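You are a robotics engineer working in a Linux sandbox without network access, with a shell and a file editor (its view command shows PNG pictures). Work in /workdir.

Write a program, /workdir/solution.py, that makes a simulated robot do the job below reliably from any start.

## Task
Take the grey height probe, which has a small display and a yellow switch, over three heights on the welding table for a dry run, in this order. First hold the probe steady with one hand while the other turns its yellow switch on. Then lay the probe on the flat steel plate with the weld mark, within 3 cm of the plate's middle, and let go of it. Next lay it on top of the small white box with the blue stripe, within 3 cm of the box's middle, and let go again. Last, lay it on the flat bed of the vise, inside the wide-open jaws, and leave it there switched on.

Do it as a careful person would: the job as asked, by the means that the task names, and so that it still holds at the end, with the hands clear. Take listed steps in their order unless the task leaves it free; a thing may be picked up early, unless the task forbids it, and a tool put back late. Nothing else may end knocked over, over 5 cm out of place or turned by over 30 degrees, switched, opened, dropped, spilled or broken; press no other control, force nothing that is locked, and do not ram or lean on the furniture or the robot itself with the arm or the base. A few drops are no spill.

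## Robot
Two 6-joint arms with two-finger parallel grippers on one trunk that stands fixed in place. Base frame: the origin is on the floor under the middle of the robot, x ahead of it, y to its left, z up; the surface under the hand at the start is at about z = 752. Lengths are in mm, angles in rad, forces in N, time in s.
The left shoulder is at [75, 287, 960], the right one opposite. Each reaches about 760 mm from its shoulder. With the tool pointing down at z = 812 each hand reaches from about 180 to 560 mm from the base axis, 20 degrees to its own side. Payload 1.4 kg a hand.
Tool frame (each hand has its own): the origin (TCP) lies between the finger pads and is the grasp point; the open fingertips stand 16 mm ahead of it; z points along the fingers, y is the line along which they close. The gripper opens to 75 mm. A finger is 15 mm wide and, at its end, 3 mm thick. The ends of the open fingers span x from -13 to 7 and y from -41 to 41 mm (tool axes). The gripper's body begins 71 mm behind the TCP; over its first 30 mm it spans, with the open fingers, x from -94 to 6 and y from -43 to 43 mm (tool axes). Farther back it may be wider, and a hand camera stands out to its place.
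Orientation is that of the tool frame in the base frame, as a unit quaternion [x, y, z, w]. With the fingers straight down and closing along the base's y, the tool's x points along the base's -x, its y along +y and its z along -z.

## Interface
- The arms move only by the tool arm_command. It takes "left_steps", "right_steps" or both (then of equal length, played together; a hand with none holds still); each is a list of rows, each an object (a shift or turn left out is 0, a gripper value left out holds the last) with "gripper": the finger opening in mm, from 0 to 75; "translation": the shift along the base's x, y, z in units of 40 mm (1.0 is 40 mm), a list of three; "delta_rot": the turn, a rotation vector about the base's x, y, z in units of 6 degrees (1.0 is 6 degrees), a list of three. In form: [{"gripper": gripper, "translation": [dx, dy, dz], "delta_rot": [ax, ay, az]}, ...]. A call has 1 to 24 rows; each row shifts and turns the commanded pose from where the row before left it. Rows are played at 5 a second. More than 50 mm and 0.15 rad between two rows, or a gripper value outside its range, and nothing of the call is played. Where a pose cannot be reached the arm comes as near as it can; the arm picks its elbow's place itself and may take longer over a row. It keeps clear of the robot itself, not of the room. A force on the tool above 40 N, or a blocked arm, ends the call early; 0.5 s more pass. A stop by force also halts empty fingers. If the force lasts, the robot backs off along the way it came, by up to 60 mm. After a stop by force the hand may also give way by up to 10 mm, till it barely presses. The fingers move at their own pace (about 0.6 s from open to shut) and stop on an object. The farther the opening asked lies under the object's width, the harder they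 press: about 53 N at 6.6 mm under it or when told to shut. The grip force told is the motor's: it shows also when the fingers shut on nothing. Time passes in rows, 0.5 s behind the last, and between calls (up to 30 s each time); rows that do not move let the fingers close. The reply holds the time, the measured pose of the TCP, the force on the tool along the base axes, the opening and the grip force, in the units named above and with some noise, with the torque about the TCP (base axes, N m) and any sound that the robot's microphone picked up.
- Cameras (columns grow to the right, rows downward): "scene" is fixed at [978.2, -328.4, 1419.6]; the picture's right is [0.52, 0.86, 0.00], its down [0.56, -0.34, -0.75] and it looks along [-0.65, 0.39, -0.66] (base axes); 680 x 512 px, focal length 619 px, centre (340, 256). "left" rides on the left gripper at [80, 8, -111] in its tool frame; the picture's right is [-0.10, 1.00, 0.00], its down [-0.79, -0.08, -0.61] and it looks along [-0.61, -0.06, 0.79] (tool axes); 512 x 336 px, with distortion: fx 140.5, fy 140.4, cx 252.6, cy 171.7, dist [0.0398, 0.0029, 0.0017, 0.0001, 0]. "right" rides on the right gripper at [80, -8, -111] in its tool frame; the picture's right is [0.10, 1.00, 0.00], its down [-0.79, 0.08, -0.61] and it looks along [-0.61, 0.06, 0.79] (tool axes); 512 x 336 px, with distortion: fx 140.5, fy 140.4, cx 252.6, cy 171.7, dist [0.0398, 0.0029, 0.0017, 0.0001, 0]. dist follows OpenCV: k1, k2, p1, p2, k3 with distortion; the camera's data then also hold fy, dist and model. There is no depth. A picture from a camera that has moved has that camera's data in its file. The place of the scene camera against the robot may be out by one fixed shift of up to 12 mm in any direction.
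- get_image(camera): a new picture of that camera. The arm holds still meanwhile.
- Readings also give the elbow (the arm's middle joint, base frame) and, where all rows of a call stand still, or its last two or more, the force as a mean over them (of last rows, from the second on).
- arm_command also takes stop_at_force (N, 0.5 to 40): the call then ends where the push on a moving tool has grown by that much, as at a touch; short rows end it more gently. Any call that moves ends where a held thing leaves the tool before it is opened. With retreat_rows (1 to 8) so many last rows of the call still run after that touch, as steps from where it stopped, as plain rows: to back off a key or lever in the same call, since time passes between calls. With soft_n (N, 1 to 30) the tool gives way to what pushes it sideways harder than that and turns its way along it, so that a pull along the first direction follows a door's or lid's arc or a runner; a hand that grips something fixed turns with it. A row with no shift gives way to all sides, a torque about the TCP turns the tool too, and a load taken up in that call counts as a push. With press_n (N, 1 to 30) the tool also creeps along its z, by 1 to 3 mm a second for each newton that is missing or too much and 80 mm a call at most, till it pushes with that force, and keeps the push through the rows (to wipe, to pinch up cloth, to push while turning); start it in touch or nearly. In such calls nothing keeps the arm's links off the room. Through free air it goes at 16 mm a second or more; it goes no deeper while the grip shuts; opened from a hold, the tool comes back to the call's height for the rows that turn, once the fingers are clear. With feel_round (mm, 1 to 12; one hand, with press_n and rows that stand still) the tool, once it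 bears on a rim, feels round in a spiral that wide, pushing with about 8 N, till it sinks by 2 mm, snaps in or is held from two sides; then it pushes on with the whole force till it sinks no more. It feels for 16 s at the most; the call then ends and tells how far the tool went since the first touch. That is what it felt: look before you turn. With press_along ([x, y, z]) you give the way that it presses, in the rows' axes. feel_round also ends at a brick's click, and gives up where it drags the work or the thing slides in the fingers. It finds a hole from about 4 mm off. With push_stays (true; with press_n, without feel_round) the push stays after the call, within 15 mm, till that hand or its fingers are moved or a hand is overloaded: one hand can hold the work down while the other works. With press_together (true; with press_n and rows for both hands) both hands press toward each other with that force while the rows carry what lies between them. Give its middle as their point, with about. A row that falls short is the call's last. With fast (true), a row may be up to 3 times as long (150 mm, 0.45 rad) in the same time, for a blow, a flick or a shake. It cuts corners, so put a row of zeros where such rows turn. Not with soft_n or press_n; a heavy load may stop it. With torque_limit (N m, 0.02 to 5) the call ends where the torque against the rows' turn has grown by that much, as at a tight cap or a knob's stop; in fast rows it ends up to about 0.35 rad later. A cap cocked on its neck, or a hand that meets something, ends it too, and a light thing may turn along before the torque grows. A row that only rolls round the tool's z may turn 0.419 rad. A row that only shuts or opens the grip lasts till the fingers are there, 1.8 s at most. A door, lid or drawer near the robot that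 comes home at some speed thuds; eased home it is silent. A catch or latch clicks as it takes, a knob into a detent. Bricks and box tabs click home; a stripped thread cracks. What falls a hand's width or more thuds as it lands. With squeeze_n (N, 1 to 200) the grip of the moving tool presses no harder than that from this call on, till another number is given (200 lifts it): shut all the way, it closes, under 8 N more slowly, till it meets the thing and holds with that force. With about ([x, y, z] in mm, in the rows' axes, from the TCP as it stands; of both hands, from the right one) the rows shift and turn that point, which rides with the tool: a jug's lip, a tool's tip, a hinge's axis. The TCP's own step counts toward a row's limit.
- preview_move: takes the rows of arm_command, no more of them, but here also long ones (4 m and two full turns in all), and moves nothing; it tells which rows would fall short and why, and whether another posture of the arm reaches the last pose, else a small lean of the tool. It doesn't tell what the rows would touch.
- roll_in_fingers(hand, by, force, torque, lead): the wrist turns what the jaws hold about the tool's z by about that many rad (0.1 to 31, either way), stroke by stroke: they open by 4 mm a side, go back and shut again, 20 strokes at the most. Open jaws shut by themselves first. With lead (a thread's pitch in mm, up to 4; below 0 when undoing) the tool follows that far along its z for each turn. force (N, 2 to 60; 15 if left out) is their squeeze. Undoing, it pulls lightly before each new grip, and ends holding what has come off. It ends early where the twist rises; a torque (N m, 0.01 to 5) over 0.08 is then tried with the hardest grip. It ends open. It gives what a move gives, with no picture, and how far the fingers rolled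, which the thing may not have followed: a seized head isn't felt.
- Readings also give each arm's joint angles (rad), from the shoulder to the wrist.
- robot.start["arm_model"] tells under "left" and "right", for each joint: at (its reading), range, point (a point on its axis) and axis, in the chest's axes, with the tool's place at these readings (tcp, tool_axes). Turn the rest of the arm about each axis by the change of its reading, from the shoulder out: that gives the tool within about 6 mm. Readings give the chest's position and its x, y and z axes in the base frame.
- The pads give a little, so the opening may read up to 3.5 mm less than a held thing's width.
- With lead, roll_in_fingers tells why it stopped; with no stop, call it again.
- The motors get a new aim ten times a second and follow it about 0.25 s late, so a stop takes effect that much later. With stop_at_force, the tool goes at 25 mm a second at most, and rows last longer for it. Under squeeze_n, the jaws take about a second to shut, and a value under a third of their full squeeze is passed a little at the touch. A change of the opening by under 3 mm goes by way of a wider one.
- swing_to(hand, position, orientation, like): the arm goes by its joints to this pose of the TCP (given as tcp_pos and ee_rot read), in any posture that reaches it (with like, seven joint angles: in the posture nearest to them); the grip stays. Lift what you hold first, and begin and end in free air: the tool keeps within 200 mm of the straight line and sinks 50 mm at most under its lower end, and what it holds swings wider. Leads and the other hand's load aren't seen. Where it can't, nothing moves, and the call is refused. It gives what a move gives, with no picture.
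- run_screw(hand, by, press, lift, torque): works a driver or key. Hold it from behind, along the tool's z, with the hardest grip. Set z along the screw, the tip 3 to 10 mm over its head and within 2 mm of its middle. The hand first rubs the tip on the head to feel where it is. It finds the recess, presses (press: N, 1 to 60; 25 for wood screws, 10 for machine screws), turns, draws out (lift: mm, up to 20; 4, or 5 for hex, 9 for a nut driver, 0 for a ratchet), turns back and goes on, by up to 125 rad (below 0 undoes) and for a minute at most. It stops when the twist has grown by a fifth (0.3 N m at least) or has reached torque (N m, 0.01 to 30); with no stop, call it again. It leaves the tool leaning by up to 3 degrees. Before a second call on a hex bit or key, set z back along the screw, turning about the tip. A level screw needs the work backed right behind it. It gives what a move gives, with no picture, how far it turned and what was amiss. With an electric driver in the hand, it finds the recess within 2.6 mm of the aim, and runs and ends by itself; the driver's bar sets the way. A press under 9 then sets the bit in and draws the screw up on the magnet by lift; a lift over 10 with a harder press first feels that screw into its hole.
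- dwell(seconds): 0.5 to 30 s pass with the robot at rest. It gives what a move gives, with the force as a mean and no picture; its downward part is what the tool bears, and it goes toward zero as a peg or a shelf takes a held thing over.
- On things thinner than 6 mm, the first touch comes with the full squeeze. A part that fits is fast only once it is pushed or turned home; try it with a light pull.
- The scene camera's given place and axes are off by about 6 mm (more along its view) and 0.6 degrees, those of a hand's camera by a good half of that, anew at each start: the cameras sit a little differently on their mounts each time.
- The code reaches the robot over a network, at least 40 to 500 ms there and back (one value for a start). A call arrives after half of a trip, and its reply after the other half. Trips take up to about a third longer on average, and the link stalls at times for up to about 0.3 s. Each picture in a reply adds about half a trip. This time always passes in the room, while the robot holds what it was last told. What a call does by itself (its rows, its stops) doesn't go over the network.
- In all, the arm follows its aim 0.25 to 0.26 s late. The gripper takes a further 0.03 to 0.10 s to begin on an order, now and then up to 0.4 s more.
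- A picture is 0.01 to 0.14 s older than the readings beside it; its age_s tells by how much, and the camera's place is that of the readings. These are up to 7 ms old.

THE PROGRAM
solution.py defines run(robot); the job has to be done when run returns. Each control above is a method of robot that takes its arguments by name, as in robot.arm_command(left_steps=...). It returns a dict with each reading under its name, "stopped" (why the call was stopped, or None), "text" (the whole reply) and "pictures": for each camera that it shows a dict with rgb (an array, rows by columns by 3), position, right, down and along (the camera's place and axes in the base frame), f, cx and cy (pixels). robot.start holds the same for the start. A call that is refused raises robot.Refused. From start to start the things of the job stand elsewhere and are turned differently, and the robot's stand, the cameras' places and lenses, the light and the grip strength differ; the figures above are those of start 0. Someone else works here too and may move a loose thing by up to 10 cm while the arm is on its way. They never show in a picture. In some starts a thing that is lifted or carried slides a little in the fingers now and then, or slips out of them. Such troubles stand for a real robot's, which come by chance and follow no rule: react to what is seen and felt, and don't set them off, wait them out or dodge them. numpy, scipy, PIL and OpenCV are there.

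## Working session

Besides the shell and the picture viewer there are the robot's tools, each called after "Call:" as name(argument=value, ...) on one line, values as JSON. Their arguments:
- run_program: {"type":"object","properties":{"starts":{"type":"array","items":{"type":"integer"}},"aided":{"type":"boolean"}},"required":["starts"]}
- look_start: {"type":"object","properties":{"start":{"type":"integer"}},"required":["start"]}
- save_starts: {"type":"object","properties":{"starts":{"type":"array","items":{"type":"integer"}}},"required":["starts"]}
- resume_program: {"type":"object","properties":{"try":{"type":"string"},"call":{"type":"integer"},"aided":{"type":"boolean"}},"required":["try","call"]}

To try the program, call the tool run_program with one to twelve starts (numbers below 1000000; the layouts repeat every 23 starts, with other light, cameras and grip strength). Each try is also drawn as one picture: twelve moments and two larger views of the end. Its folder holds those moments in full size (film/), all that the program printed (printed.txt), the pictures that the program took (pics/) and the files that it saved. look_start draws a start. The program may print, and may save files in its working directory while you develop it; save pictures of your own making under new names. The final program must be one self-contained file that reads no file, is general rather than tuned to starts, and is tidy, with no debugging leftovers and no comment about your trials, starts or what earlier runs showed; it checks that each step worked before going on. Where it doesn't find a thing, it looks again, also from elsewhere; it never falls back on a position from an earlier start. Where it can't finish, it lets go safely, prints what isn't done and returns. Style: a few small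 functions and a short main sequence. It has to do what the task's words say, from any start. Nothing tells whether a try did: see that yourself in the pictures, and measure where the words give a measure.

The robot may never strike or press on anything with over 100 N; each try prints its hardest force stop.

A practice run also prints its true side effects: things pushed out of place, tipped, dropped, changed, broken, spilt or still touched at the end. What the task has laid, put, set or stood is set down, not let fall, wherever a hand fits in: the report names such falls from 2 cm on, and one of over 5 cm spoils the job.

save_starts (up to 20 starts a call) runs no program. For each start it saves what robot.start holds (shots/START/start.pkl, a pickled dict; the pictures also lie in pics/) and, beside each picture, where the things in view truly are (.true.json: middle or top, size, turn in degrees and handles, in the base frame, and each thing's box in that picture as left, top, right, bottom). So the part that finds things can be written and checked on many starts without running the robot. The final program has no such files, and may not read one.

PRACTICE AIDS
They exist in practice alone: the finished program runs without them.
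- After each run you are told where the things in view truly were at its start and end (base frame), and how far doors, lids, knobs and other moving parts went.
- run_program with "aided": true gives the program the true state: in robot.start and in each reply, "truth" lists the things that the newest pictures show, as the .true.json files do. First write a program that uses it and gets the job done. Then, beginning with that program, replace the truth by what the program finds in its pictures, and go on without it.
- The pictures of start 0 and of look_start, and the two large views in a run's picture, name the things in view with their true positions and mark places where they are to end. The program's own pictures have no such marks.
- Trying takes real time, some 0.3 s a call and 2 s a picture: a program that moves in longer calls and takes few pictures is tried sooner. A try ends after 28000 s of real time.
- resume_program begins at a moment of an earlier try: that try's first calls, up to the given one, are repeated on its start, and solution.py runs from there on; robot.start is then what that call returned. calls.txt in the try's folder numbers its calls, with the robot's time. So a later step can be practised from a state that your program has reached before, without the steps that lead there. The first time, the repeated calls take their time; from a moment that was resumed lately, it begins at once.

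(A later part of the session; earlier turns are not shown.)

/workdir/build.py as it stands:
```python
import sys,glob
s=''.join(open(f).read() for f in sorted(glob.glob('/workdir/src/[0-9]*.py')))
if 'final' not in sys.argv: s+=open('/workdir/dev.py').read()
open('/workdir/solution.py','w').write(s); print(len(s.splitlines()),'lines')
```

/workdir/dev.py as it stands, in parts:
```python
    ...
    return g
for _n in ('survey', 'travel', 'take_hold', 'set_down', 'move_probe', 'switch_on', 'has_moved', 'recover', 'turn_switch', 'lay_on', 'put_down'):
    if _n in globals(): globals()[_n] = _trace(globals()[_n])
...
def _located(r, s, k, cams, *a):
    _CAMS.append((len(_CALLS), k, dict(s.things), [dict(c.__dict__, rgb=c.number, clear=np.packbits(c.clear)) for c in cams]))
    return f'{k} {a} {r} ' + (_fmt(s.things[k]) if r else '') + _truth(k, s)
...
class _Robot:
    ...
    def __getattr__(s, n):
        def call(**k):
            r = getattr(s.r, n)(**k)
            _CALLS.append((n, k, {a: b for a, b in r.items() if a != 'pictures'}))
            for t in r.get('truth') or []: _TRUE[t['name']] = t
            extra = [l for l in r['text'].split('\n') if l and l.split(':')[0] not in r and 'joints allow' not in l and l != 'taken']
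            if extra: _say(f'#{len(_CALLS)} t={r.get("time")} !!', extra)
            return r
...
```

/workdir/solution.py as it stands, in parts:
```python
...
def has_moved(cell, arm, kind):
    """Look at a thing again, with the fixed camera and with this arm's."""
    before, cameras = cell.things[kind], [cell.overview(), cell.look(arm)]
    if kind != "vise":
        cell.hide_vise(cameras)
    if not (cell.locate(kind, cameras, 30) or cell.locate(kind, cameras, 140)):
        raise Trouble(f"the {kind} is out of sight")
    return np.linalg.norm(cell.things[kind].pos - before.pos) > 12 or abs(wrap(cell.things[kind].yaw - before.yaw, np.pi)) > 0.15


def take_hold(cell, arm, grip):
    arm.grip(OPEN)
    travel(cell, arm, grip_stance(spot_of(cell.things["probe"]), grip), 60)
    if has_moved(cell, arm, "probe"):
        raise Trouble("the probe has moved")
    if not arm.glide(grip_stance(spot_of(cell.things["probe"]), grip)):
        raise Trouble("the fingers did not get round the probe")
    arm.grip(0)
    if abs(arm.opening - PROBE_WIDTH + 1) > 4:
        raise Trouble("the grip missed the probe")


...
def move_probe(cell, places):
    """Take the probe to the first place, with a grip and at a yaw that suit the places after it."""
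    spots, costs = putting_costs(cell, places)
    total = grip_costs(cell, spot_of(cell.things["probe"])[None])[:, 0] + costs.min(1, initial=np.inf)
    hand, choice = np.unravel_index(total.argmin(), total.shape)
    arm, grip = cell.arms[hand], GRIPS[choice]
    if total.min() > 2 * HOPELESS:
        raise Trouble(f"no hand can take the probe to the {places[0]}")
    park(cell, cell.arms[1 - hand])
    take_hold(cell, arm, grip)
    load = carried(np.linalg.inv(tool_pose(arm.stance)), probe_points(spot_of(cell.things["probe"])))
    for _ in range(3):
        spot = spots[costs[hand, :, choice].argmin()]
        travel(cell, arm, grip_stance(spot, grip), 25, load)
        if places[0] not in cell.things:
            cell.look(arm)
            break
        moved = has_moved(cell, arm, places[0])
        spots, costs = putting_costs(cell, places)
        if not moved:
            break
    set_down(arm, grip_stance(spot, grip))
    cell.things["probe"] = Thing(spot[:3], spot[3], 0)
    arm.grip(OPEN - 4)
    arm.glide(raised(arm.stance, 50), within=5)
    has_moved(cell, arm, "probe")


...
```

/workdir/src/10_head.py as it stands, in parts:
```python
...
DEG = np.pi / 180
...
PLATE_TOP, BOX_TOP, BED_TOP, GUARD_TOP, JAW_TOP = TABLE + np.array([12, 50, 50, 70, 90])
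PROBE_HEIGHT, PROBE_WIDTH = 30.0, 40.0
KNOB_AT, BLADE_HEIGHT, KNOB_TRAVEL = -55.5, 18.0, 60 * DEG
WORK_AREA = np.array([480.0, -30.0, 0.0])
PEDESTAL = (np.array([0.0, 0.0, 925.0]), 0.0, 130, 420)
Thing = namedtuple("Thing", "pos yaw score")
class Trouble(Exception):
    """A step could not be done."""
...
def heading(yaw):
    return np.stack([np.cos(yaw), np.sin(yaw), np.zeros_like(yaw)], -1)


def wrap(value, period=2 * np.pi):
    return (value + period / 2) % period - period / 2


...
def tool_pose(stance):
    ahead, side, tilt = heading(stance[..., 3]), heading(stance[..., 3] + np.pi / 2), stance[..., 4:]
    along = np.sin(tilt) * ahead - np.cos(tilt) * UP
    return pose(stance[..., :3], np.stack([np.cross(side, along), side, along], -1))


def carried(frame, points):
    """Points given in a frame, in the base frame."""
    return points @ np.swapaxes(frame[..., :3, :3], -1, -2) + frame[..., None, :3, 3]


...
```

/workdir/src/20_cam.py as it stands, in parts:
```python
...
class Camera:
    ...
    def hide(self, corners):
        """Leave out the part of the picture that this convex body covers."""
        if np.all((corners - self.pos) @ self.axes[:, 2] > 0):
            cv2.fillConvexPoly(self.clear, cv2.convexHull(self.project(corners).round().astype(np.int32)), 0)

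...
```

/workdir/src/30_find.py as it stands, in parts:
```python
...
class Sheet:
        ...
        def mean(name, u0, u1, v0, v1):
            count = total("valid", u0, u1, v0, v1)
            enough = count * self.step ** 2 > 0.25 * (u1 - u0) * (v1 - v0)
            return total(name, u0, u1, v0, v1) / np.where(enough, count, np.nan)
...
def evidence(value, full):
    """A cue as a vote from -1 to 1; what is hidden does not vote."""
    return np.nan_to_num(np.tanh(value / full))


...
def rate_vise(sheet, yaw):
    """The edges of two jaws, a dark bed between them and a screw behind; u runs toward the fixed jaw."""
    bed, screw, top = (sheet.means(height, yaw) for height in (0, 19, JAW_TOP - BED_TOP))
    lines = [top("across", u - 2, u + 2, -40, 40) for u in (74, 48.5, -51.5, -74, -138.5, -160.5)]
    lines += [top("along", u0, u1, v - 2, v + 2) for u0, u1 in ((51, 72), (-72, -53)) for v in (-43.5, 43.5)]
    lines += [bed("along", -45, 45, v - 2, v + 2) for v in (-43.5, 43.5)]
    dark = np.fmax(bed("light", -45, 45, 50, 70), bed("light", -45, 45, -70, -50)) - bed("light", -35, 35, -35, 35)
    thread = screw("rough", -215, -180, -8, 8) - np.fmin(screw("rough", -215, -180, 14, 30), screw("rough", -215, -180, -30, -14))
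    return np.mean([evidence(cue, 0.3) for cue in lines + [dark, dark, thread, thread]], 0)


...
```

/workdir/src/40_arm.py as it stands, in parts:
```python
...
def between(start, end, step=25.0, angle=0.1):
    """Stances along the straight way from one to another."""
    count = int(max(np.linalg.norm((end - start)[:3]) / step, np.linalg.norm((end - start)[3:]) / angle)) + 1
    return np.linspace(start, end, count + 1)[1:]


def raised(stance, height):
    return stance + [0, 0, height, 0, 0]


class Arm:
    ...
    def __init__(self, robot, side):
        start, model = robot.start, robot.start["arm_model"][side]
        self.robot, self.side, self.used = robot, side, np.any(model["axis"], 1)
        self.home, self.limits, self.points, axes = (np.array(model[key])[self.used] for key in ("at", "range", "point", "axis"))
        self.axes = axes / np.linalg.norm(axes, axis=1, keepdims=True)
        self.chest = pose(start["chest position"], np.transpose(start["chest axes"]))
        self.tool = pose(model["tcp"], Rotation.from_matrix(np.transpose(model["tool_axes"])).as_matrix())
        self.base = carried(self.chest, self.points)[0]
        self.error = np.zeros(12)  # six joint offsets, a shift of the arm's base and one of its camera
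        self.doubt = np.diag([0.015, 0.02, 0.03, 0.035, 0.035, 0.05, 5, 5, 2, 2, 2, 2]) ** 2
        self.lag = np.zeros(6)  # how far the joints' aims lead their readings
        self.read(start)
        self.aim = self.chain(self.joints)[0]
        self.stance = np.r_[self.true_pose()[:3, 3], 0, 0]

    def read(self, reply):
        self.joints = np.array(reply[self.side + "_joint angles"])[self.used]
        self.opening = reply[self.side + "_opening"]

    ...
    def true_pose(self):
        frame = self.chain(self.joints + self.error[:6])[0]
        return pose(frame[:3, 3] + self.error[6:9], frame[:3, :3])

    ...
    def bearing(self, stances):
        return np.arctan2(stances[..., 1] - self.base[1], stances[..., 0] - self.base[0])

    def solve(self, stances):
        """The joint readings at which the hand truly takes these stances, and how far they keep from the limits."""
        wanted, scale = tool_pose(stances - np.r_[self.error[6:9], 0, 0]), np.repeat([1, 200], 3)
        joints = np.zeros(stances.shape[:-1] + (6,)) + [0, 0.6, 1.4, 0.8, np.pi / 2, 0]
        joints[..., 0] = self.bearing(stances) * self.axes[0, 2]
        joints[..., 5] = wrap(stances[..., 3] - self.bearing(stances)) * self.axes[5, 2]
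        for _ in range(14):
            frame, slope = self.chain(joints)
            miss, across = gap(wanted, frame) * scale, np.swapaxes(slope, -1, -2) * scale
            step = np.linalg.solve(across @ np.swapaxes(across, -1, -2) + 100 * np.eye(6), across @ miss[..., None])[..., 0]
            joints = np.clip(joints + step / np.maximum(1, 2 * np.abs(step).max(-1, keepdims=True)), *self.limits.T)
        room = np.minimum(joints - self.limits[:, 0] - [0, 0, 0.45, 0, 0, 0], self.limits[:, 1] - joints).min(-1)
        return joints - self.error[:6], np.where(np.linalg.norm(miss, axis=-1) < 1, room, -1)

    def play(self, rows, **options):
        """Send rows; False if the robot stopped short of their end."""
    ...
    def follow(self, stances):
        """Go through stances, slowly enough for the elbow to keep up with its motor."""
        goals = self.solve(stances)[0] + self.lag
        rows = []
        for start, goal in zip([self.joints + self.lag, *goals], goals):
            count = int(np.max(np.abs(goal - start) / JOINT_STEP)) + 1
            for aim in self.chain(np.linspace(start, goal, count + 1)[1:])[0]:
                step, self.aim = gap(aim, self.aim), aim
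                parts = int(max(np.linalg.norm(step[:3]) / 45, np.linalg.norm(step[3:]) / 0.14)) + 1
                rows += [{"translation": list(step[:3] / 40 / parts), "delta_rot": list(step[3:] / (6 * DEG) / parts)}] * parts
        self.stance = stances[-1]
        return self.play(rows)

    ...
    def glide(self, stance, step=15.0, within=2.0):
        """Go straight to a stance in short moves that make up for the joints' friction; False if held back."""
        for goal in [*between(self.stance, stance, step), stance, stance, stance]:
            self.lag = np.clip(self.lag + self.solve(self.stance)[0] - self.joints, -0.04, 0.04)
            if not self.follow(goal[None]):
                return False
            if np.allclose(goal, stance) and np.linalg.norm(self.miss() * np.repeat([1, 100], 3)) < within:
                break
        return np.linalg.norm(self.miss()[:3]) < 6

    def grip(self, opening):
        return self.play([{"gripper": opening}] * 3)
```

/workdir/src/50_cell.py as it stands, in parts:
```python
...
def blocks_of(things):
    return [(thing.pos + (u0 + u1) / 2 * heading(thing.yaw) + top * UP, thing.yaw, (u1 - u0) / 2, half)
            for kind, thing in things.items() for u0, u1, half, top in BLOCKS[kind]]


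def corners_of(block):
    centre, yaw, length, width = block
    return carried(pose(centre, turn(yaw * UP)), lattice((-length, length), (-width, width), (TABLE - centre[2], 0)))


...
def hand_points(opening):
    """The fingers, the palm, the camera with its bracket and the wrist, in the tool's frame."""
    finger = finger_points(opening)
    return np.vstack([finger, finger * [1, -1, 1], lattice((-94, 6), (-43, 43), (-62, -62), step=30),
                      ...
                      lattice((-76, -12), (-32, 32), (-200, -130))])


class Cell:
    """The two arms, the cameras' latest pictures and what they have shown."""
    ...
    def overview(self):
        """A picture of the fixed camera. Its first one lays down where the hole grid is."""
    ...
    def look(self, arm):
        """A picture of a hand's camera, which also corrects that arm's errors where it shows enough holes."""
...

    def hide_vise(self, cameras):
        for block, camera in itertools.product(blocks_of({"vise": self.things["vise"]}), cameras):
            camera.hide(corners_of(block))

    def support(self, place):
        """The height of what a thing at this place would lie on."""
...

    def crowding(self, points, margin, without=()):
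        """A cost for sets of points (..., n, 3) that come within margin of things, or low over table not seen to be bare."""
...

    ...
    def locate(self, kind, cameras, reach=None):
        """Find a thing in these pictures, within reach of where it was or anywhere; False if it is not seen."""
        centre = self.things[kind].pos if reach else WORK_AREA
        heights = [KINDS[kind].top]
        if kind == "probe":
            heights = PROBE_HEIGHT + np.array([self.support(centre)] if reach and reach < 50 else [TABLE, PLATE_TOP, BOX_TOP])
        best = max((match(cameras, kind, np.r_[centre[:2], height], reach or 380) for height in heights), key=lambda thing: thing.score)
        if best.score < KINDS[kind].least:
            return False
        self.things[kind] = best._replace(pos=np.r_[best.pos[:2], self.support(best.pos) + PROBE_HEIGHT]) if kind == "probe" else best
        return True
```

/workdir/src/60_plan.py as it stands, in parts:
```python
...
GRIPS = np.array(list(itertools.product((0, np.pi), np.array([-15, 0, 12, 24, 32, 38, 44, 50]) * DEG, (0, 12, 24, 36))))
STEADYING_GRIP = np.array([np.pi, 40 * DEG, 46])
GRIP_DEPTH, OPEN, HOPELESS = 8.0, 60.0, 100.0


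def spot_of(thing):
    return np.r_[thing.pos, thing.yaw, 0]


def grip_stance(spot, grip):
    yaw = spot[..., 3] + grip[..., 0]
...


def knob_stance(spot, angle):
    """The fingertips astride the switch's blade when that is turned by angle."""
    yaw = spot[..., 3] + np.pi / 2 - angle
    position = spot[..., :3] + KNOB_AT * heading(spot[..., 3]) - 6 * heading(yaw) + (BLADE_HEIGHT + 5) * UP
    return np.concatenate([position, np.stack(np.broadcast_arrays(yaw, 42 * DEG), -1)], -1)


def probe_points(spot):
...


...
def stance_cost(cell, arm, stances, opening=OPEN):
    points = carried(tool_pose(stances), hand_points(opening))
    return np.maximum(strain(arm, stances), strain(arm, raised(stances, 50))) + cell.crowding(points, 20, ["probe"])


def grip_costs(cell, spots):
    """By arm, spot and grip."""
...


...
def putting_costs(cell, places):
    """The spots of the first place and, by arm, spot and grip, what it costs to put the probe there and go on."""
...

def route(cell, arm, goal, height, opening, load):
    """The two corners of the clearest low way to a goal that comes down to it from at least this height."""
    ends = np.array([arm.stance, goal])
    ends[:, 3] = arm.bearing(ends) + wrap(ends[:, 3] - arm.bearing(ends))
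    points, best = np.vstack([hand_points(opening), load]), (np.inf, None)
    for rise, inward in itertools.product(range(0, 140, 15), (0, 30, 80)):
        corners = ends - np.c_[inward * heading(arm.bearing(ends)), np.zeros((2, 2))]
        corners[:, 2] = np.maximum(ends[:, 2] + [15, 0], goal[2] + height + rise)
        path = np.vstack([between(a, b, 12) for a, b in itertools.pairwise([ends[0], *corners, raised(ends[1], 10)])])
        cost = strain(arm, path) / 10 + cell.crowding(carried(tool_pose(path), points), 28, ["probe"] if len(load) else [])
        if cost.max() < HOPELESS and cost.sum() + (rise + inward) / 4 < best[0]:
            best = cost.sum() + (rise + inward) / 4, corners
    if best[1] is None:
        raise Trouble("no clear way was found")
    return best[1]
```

View /workdir/tmp/m.png

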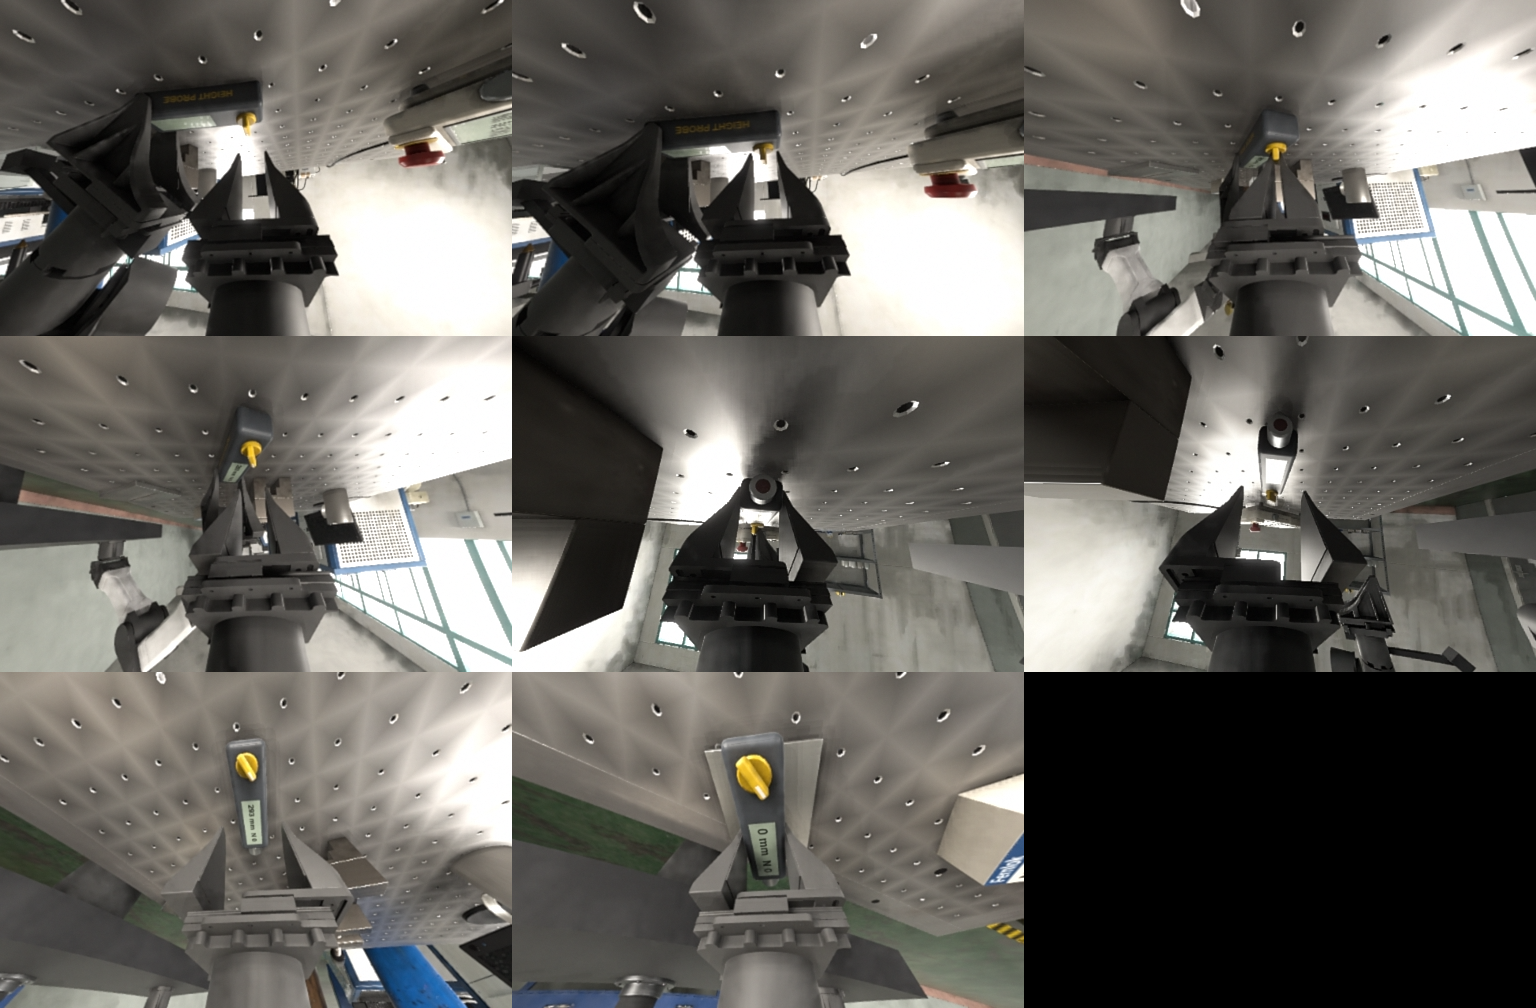

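```bash
cd /workdir; cat > src/70_steps.py <<'E'
# ---------------------------------------------------------------- steps

# Stances of the left hand, mirrored for the right: out of the way, and looking the table over.
PARKED = (290, 380, 950, 0.3, 0.2)
VIEWS = ((390, 170, 940, -0.2, 0.25), (300, 150, 1000, -0.6, 0.1), (480, 260, 950, -0.3, 0.3))


def travel(cell, arm, goal, height=0.0):
    """Go to a stance at least this high above a goal."""
    first, second = route(cell, arm, goal, height)
    if arm.stance[2] < JAW_TOP + 30 and not arm.glide(first, step=25, within=6):
        raise Trouble("the hand could not rise")
    arm.lag = np.zeros(6)
    if not arm.follow(np.vstack([between(arm.stance, first), between(first, second)])):
        raise Trouble("the hand was stopped on its way or lost its load")


def go_to(cell, arm, left_stance):
    side = np.sign(arm.base[1])
    stance = np.array(left_stance) * [1, side, 1, side, 1]
    if not np.allclose(arm.stance, stance, atol=20):
        travel(cell, arm, stance)


def survey(cell):
    """Look the table over with all three cameras, from further views as long as something is missing."""
    cell.overview()
    views = []
    for view in VIEWS:
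        for arm in cell.arms:
            go_to(cell, arm, view)
            views.append(cell.look(arm))
            go_to(cell, arm, PARKED)
        missing = cell.find_all([cell.overview(), *views])
        if not missing:
            return
    raise Trouble(f"the {missing} was not found")


def has_moved(cell, arm, kind):
    """Look at a thing again, with the fixed camera and with this arm's."""
    before, cameras = cell.things[kind], [cell.overview(), cell.look(arm)]
    if not (cell.locate(kind, cameras, 30) or cell.locate(kind, cameras, 140)):
        raise Trouble(f"the {kind} is out of sight")
    return np.linalg.norm(cell.things[kind].pos - before.pos) > 12 or abs(wrap(cell.things[kind].yaw - before.yaw, np.pi)) > 0.15


def take_hold(cell, arm, grip):
    """Come down over the probe and shut the fingers on it."""
    arm.grip(OPEN)
    travel(cell, arm, grip_stance(cell.probe(), grip), 60)
    if has_moved(cell, arm, "probe"):
        raise Trouble("the probe has been moved")
    if not arm.glide(grip_stance(cell.probe(), grip)):
        raise Trouble("the fingers did not get round the probe")
    arm.grip(0)
    if abs(arm.opening - PROBE_WIDTH + 1) > 4:
        raise Trouble("the grip missed the probe")
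    arm.hold = grip


def let_go(arm, opening=OPEN):
    arm.grip(opening)
    arm.hold = None
    arm.glide(raised(arm.stance, 50), within=5)


def set_down(cell, arm, spot):
    """Sink in short steps till something bears the probe, stop pressing and let go."""
    stance, heights = grip_stance(spot, arm.hold), []
    arm.glide(raised(stance, 24))
    for height in range(20, -24, -4):
        if not (arm.holds() and arm.follow(raised(stance, height)[None])):
            break
        heights.append(arm.true_pose()[2, 3] - stance[2])
        if height < 8 and heights[-3] - heights[-1] < 2.5:
            arm.follow(raised(stance, heights[-1] - 2)[None])
            cell.things["probe"] = Thing(spot[:3], spot[3], 0)
            return let_go(arm)
        if heights[-1] < -9:
            break
    raise Trouble("the probe could not be set down")


def move_probe(cell, places):
    """Take the probe to the first place, with a grip and at a yaw that suit the places after it."""
    spots, costs = putting_costs(cell, places)
    total = grip_costs(cell, cell.probe()[None])[:, 0] + costs.min(1, initial=np.inf)
    if total.min() > 2 * HOPELESS:
        raise Trouble(f"no hand can take the probe to the {places[0]}")
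    hand, choice = np.unravel_index(total.argmin(), total.shape)
    arm, grip = cell.arms[hand], GRIPS[choice]
    go_to(cell, cell.arms[1 - hand], PARKED)
    take_hold(cell, arm, grip)
    spot = spots[costs[hand, :, choice].argmin()]
    travel(cell, arm, grip_stance(spot, grip), 25)
    if places[0] not in cell.things:
        cell.look(arm)
    elif has_moved(cell, arm, places[0]):
        raise Trouble(f"the {places[0]} has been moved")
    set_down(cell, arm, spot)
    if has_moved(cell, arm, "probe") and places[0] not in cell.things:
        pass


def turn_switch(cell, arm):
    """Pinch the switch's blade and turn it to its stop."""
    arm.grip(25)
    travel(cell, arm, knob_stance(cell.probe(), 0), 35)
    if has_moved(cell, arm, "probe"):
        raise Trouble("the probe is not where it was gripped")
    spot = cell.probe()
    arm.glide(knob_stance(spot, 0), step=8)
    cell.look(arm)
    if not arm.glide(knob_stance(spot, 0), within=1.5):
        raise Trouble("the fingers did not get round the switch")
    arm.grip(0)
    if not 2 < arm.opening < 10:
        raise Trouble("the grip missed the switch")
    arm.follow(knob_stance(spot, np.linspace(0, KNOB_TRAVEL + 4 * DEG, 13)[1:]))
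    let_go(arm, 25)


def switch_on(cell):
    move_probe(cell, ["switch", *PLACES])
    go_to(cell, cell.left, PARKED)
    take_hold(cell, cell.right, STEADYING_GRIP)
    turn_switch(cell, cell.left)
    go_to(cell, cell.left, PARKED)
    let_go(cell.right)
    has_moved(cell, cell.right, "probe")


def lay_on(cell, place):
    move_probe(cell, PLACES[PLACES.index(place):])
    if np.hypot(*(cell.things["probe"].pos - cell.things[place].pos)[:2]) > 24:
        raise Trouble(f"the probe does not lie in the middle of the {place}")


def clear_hands(cell):
    """Put the probe back if a hand has it, and take both hands out of the way."""
    for arm in cell.arms:
        if arm.holds():
            if np.linalg.norm((arm.stance - grip_stance(cell.probe(), arm.hold))[:3]) > 10:
                travel(cell, arm, grip_stance(cell.probe(), arm.hold), 25)
            set_down(cell, arm, cell.probe())
        elif arm.stance[2] < JAW_TOP + 30:
            let_go(arm, max(arm.opening, 25))
        arm.hold = None
        go_to(cell, arm, PARKED)


def persist(cell, step, *arguments):
    """Do a step; after a mishap clear the hands, look again and start it anew. False if it cannot be done."""
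    for attempt in range(6):
        try:
            if attempt:
                clear_hands(cell)
                survey(cell)
            step(cell, *arguments)
            return True
        except (Trouble, cell.robot.Refused) as trouble:
            reason = trouble
    print(f"Gave up: {reason}.")
    return False


def run(robot):
    cell = Cell(robot)
    steps = [("find the things", survey), ("switch the probe on", switch_on)]
    steps += [(f"lay the probe on the {place}", lay_on, place) for place in PLACES]
    while steps and persist(cell, *steps[0][1:]):
        steps.pop(0)
    persist(cell, clear_hands)
    if steps:
        print("Not done: " + ", ".join(step[0] for step in steps) + ".")
E
python3 - <<'E'
import re
def sub(f,a,b,n=1):
    s=open(f).read(); assert a in s,(f,a); open(f,'w').write(s.replace(a,b))
sub('src/10_head.py','WORK_AREA =','PLACES = ["plate", "box", "vise"]\nWORK_AREA =')
sub('src/40_arm.py','''        self.stance = np.r_[self.true_pose()[:3, 3], 0, 0]
''','''        self.stance = np.r_[self.true_pose()[:3, 3], 0, 0]
        self.hold = None  # the grip with which the hand has taken the probe
''')
sub('src/40_arm.py','''    def solve(self, stances):''','''    def unwound(self, stances):
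        """The same stances, with the yaw that the wrist can turn to."""
        return stances - np.round((stances[..., 3] - self.bearing(stances)) / (2 * np.pi))[..., None] * [0, 0, 0, 2 * np.pi, 0]

    def solve(self, stances):''')
sub('src/40_arm.py','self.stance = stances[-1]','self.stance = self.unwound(stances[-1])')
sub('src/40_arm.py','''        for goal in [*between(self.stance, stance, step), stance''','''        stance = self.unwound(stance)
        for goal in [*between(self.stance, stance, step), stance''')
sub('src/40_arm.py','''        return self.play([{"gripper": opening}] * 3)
''','''        return self.play([{"gripper": opening}] * 3)

    def holds(self):
        return self.hold is not None and self.opening > 25
''')
sub('src/50_cell.py','''    def hide_vise(self, cameras):
        for block, camera in itertools.product(blocks_of({"vise": self.things["vise"]}), cameras):
            camera.hide(corners_of(block))
''','''    def probe(self):
        return np.r_[self.things["probe"].pos, self.things["probe"].yaw, 0]
''')
sub('src/50_cell.py','''        self.things[kind] = best._replace(pos=np.r_[best.pos[:2], self.support(best.pos) + PROBE_HEIGHT]) if kind == "probe" else best
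        return True
''','''        self.things[kind] = best._replace(pos=np.r_[best.pos[:2], self.support(best.pos) + PROBE_HEIGHT]) if kind == "probe" else best
        return True

    def find_all(self, cameras):
        """Find everything anew; gives the first thing of the job that is missing."""
        for kind in ("vise", "plate", "box", "probe"):
            if not self.locate(kind, cameras):
                return kind
        for block, camera in itertools.product(blocks_of({"vise": self.things["vise"]}), cameras):
            camera.hide(corners_of(block))
        self.locate("guard", cameras)
        return None
''')
sub('src/60_plan.py','''def spot_of(thing):
    return np.r_[thing.pos, thing.yaw, 0]


''','')
sub('src/60_plan.py','8.0, 60.0, 100.0','8.0, 56.0, 100.0')
sub('src/60_plan.py','cell.crowding(points, 20, ["probe"])','cell.crowding(points, 15, ["probe"])')
sub('src/60_plan.py','''def route(cell, arm, goal, height, opening, load):''','''def route(cell, arm, goal, height):''')
sub('src/60_plan.py','''    ends = np.array([arm.stance, goal])
    ends[:, 3] = arm.bearing(ends) + wrap(ends[:, 3] - arm.bearing(ends))
    points, best = np.vstack([hand_points(opening), load]), (np.inf, None)
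''','''    ends, points, best = arm.unwound(np.array([arm.stance, goal])), hand_points(arm.opening), (np.inf, None)
    if arm.holds():
        points = np.vstack([points, carried(np.linalg.inv(tool_pose(grip_stance(np.zeros(5), arm.hold))), probe_points(np.zeros(5)))])
''')
sub('src/60_plan.py','["probe"] if len(load) else []','["probe"] * arm.holds()')
sub('src/60_plan.py','''    position = spot[..., :3] + KNOB_AT * heading(spot[..., 3]) - 6 * heading(yaw)''','''    position = spot[..., :3] + KNOB_AT * heading(spot[..., 3]) - 6 * heading(yaw)''')
sub('src/30_find.py','''    return np.mean([evidence(cue, 0.3) for cue in lines + [dark, dark, thread, thread]], 0)''','''    square = 0.85 + 0.15 * np.cos(4 * yaw)  # a vise is likelier to be bolted square to the table
    return square * np.mean([evidence(cue, 0.3) for cue in lines + [dark, dark, thread, thread]], 0)''')
sub('dev.py',"dict(s.things), [","{a: tuple(b) for a, b in s.things.items()}, [")
sub('dev.py',"l.split(':')[0] not in r and","(l.split(':')[0] not in r or l.split(':')[0] in ('stopped', 'sound')) and")
sub('dev.py',"'lay_on', 'put_down'","'lay_on', 'clear_hands', 'let_go'")
E
python3 build.py
```

```text
886 lines
```

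Call:
run_program(starts=[14,0,1,2], aided=true)

```text
start 14: the program ran to its end; ended at 1 s after 1 calls; force stops 0; side effects: none; picture: runs/011_start14/film.png
truly, at the start (base frame, mm): laser height probe middle [546.0, 186.0, 767.0], turned 0.0 degrees; probe switch middle [491.0, 186.0, 789.0], turned to -0.0 degrees (shut 0.0, open 60.0); weld test plate middle [330.0, 112.0, 758.0], turned 6.0 degrees; nozzle box middle [321.0, -178.0, 777.0], turned 33.0 degrees; vise bed top [595.0, -2.0, 802.0], turned -90.0 degrees; clear spatter guard middle [522.0, -230.0, 787.0], turned -96.0 degrees; vise screw middle [595.0, -274.0, 821.0], turned to 2700.0 degrees (shut 0.0, open 360.0); vise jaw middle [595.0, -96.0, 822.0], slid to 30.0 (shut -70.0, open 36.0); machine vise middle [595.0, -60.0, 798.0], turned -90.0 degrees; pendant enabling button middle [555.0, 395.0, 796.0], slid to -0.0 (shut 0.0, open 3.0); pendant stop button middle [610.0, 371.0, 836.0], slid to 0.0 (shut 0.0, open 6.0); RUN key middle [538.0, 484.0, 812.0], slid to -0.0 (shut 0.0, open 2.0); HOLD key middle [521.0, 506.0, 812.0], slid to -0.0 (shut 0.0, open 2.0); GAS key middle [503.0, 529.0, 812.0], slid to -0.0 (shut 0.0, open 2.0); CLEAR key middle [486.0, 551.0, 812.0], slid to -0.0 (shut 0.0, open 2.0); SPEED key middle [561.0, 502.0, 812.0], slid to -0.0 (shut 0.0, open 2.0)
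truly, at the end (base frame, mm): laser height probe middle [546.0, 186.0, 767.0], turned 0.0 degrees; probe switch middle [491.0, 186.0, 789.0], turned to -0.0 degrees (shut 0.0, open 60.0); weld test plate middle [330.0, 112.0, 758.0], turned 6.0 degrees; nozzle box middle [321.0, -178.0, 777.0], turned 33.0 degrees; vise bed top [595.0, -2.0, 802.0], turned -90.0 degrees; clear spatter guard middle [522.0, -230.0, 787.0], turned -96.0 degrees; vise screw middle [595.0, -274.0, 821.0], turned to 2700.0 degrees (shut 0.0, open 360.0); vise jaw middle [595.0, -96.0, 822.0], slid to 30.0 (shut -70.0, open 36.0); machine vise middle [595.0, -60.0, 798.0], turned -90.0 degrees; pendant enabling button middle [555.0, 395.0, 796.0], slid to -0.0 (shut 0.0, open 3.0); pendant stop button middle [610.0, 371.0, 836.0], slid to 0.0 (shut 0.0, open 6.0); RUN key middle [538.0, 484.0, 812.0], slid to -0.0 (shut 0.0, open 2.0); HOLD key middle [521.0, 506.0, 812.0], slid to -0.0 (shut 0.0, open 2.0); GAS key middle [503.0, 529.0, 812.0], slid to -0.0 (shut 0.0, open 2.0); CLEAR key middle [486.0, 551.0, 812.0], slid to -0.0 (shut 0.0, open 2.0); SPEED key middle [561.0, 502.0, 812.0], slid to -0.0 (shut 0.0, open 2.0)
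truly, parts that move: probe switch turns from 0 (shut) to 60 (open) degrees: -0 at the start, -0 to -0 on the way, -0 at the end; vise screw turns from 0 (shut) to 360 (open) degrees: 2700 at the start, 2700 to 2700 on the way, 2700 at the end; vise jaw slides from -70 (shut) to 36 (open) mm: 30 at the start, 30 to 30 on the way, 30 at the end; pendant enabling button slides from 0 (shut) to 3 (open) mm: -0 at the start, -0 to -0 on the way, -0 at the end; pendant stop button slides from 0 (shut) to 6 (open) mm: 0 at the start, 0 to 0 on the way, 0 at the end; RUN key slides from 0 (shut) to 2 (open) mm: -0 at the start, -0 to -0 on the way, -0 at the end; HOLD key slides from 0 (shut) to 2 (open) mm: -0 at the start, -0 to -0 on the way, -0 at the end; GAS key slides from 0 (shut) to 2 (open) mm: -0 at the start, -0 to -0 on the way, -0 at the end
Gave up: no clear way was found.
Gave up: no clear way was found.
Not done: find the things, switch the probe on, lay the probe on the plate, lay the probe on the box, lay the probe on the vise.

start 0: the program ran to its end; ended at 0 s after 1 calls; force stops 0; side effects: none; picture: runs/011_start0/film.png
truly, at the start (base frame, mm): laser height probe middle [642.0, 39.0, 767.0], turned 0.0 degrees; probe switch middle [587.0, 39.0, 789.0], turned to -0.0 degrees (shut 0.0, open 60.0); weld test plate middle [363.0, 63.0, 758.0], turned -136.0 degrees; nozzle box middle [341.0, -147.0, 777.0], turned -84.0 degrees; vise bed top [645.0, -75.0, 802.0], turned -90.0 degrees; clear spatter guard middle [572.0, -303.0, 787.0], turned -96.0 degrees
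truly, at the end (base frame, mm): laser height probe middle [642.0, 39.0, 767.0], turned 0.0 degrees; probe switch middle [587.0, 39.0, 789.0], turned to -0.0 degrees (shut 0.0, open 60.0); weld test plate middle [363.0, 63.0, 758.0], turned -136.0 degrees; nozzle box middle [341.0, -147.0, 777.0], turned -84.0 degrees; vise bed top [645.0, -75.0, 802.0], turned -90.0 degrees; clear spatter guard middle [572.0, -303.0, 787.0], turned -96.0 degrees
truly, parts that move: probe switch turns from 0 (shut) to 60 (open) degrees: -0 at the start, -0 to -0 on the way, -0 at the end
Gave up: no clear way was found.
Gave up: no clear way was found.
Not done: find the things, switch the probe on, lay the probe on the plate, lay the probe on the box, lay the probe on the vise.

start 1: the program ran to its end; ended at 0 s after 1 calls; force stops 0; side effects: none; picture: runs/011_start1/film.png
truly, at the start (base frame, mm): laser height probe middle [679.0, 80.0, 767.0], turned 0.0 degrees; probe switch middle [623.0, 80.0, 789.0], turned to -0.0 degrees (shut 0.0, open 60.0); weld test plate middle [287.0, 16.0, 758.0], turned -166.0 degrees; nozzle box middle [425.0, -220.0, 777.0], turned -68.0 degrees; vise bed top [649.0, -41.0, 802.0], turned -90.0 degrees; CLEAR key middle [436.0, 451.0, 812.0], slid to -0.0 (shut 0.0, open 2.0); GAS key middle [453.0, 429.0, 812.0], slid to -0.0 (shut 0.0, open 2.0); HOME key middle [459.0, 469.0, 812.0], slid to -0.0 (shut 0.0, open 2.0); DEL key middle [476.0, 447.0, 812.0], slid to -0.0 (shut 0.0, open 2.0); HOLD key middle [471.0, 406.0, 812.0], slid to -0.0 (shut 0.0, open 2.0); Z plus key middle [482.0, 487.0, 812.0], slid to -0.0 (shut 0.0, open 2.0); REC key middle [494.0, 424.0, 812.0], slid to -0.0 (shut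 0.0, open 2.0); Y plus key middle [499.0, 464.0, 812.0], slid to -0.0 (shut 0.0, open 2.0); RUN key middle [488.0, 384.0, 812.0], slid to -0.0 (shut 0.0, open 2.0); Z minus key middle [504.0, 505.0, 812.0], slid to -0.0 (shut 0.0, open 2.0); X plus key middle [517.0, 442.0, 812.0], slid to -0.0 (shut 0.0, open 2.0)
truly, at the end (base frame, mm): laser height probe middle [679.0, 80.0, 767.0], turned 0.0 degrees; probe switch middle [623.0, 80.0, 789.0], turned to -0.0 degrees (shut 0.0, open 60.0); weld test plate middle [287.0, 16.0, 758.0], turned -166.0 degrees; nozzle box middle [425.0, -220.0, 777.0], turned -68.0 degrees; vise bed top [649.0, -41.0, 802.0], turned -90.0 degrees; CLEAR key middle [436.0, 451.0, 812.0], slid to -0.0 (shut 0.0, open 2.0); GAS key middle [453.0, 429.0, 812.0], slid to -0.0 (shut 0.0, open 2.0); HOME key middle [459.0, 469.0, 812.0], slid to -0.0 (shut 0.0, open 2.0); DEL key middle [476.0, 447.0, 812.0], slid to -0.0 (shut 0.0, open 2.0); HOLD key middle [471.0, 406.0, 812.0], slid to -0.0 (shut 0.0, open 2.0); Z plus key middle [482.0, 487.0, 812.0], slid to -0.0 (shut 0.0, open 2.0); REC key middle [494.0, 424.0, 812.0], slid to -0.0 (shut 0.0, open 2.0); Y plus key middle [499.0, 464.0, 812.0], slid to -0.0 (shut 0.0, open 2.0); RUN key middle [488.0, 384.0, 812.0], slid to -0.0 (shut 0.0, open 2.0); Z minus key middle [504.0, 505.0, 812.0], slid to -0.0 (shut 0.0, open 2.0); X plus key middle [517.0, 442.0, 812.0], slid to -0.0 (shut 0.0, open 2.0)
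truly, parts that move: probe switch turns from 0 (shut) to 60 (open) degrees: -0 at the start, -0 to -0 on the way, -0 at the end; CLEAR key slides from 0 (shut) to 2 (open) mm: -0 at the start, -0 to -0 on the way, -0 at the end; GAS key slides from 0 (shut) to 2 (open) mm: -0 at the start, -0 to -0 on the way, -0 at the end; HOME key slides from 0 (shut) to 2 (open) mm: -0 at the start, -0 to -0 on the way, -0 at the end; DEL key slides from 0 (shut) to 2 (open) mm: -0 at the start, -0 to -0 on the way, -0 at the end; HOLD key slides from 0 (shut) to 2 (open) mm: -0 at the start, -0 to -0 on the way, -0 at the end; Z plus key slides from 0 (shut) to 2 (open) mm: -0 at the start, -0 to -0 on the way, -0 at the end; REC key slides from 0 (shut) to 2 (open) mm: -0 at the start, -0 to -0 on the way, -0 at the end
Gave up: no clear way was found.
Gave up: no clear way was found.
Not done: find the things, switch the probe on, lay the probe on the plate, lay the probe on the box, lay the probe on the vise.

start 2: the program ran to its end; ended at 0 s after 1 calls; force stops 0; side effects: none; picture: runs/011_start2/film.png
truly, at the start (base frame, mm): laser height probe middle [542.0, 196.0, 767.0], turned 0.0 degrees; probe switch middle [486.0, 196.0, 789.0], turned to -0.0 degrees (shut 0.0, open 60.0); weld test plate middle [262.0, 10.0, 758.0], turned 32.0 degrees; nozzle box middle [261.0, -184.0, 777.0], turned 131.0 degrees; vise bed top [492.0, 9.0, 802.0], turned -90.0 degrees; vise jaw middle [492.0, -85.0, 822.0], slid to 30.0 (shut -70.0, open 36.0); clear spatter guard middle [419.0, -219.0, 787.0], turned -96.0 degrees; machine vise middle [492.0, -49.0, 798.0], turned -90.0 degrees; pendant enabling button middle [555.0, 345.0, 796.0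], slid to -0.0 (shut 0.0, open 3.0); vise screw middle [492.0, -263.0, 821.0], turned to 2700.0 degrees (shut 0.0, open 360.0); pendant stop button middle [611.0, 321.0, 836.0], slid to 0.0 (shut 0.0, open 6.0); RUN key middle [538.0, 434.0, 812.0], slid to -0.0 (shut 0.0, open 2.0); HOLD key middle [521.0, 456.0, 812.0], slid to -0.0 (shut 0.0, open 2.0); GAS key middle [503.0, 479.0, 812.0], slid to -0.0 (shut 0.0, open 2.0); CLEAR key middle [486.0, 501.0, 812.0], slid to -0.0 (shut 0.0, open 2.0); SPEED key middle [561.0, 452.0, 812.0], slid to -0.0 (shut 0.0, open 2.0)
truly, at the end (base frame, mm): laser height probe middle [542.0, 196.0, 767.0], turned 0.0 degrees; probe switch middle [486.0, 196.0, 789.0], turned to -0.0 degrees (shut 0.0, open 60.0); weld test plate middle [262.0, 10.0, 758.0], turned 32.0 degrees; nozzle box middle [261.0, -184.0, 777.0], turned 131.0 degrees; vise bed top [492.0, 9.0, 802.0], turned -90.0 degrees; vise jaw middle [492.0, -85.0, 822.0], slid to 30.0 (shut -70.0, open 36.0); clear spatter guard middle [419.0, -219.0, 787.0], turned -96.0 degrees; machine vise middle [492.0, -49.0, 798.0], turned -90.0 degrees; pendant enabling button middle [555.0, 345.0, 796.0], slid to -0.0 (shut 0.0, open 3.0); vise screw middle [492.0, -263.0, 821.0], turned to 2700.0 degrees (shut 0.0, open 360.0); pendant stop button middle [611.0, 321.0, 836.0], slid to 0.0 (shut 0.0, open 6.0); RUN key middle [538.0, 434.0, 812.0], slid to -0.0 (shut 0.0, open 2.0); HOLD key middle [521.0, 456.0, 812.0], slid to -0.0 (shut 0.0, open 2.0); GAS key middle [503.0, 479.0, 812.0], slid to -0.0 (shut 0.0, open 2.0); CLEAR key middle [486.0, 501.0, 812.0], slid to -0.0 (shut 0.0, open 2.0); SPEED key middle [561.0, 452.0, 812.0], slid to -0.0 (shut 0.0, open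 2.0)
truly, parts that move: probe switch turns from 0 (shut) to 60 (open) degrees: -0 at the start, -0 to -0 on the way, -0 at the end; vise jaw slides from -70 (shut) to 36 (open) mm: 30 at the start, 30 to 30 on the way, 30 at the end; pendant enabling button slides from 0 (shut) to 3 (open) mm: -0 at the start, -0 to -0 on the way, -0 at the end; vise screw turns from 0 (shut) to 360 (open) degrees: 2700 at the start, 2700 to 2700 on the way, 2700 at the end; pendant stop button slides from 0 (shut) to 6 (open) mm: 0 at the start, 0 to 0 on the way, 0 at the end; RUN key slides from 0 (shut) to 2 (open) mm: -0 at the start, -0 to -0 on the way, -0 at the end; HOLD key slides from 0 (shut) to 2 (open) mm: -0 at the start, -0 to -0 on the way, -0 at the end; GAS key slides from 0 (shut) to 2 (open) mm: -0 at the start, -0 to -0 on the way, -0 at the end
Gave up: no clear way was found.
Gave up: no clear way was found.
Not done: find the things, switch the probe on, lay the probe on the plate, lay the probe on the box, lay the probe on the vise.
```

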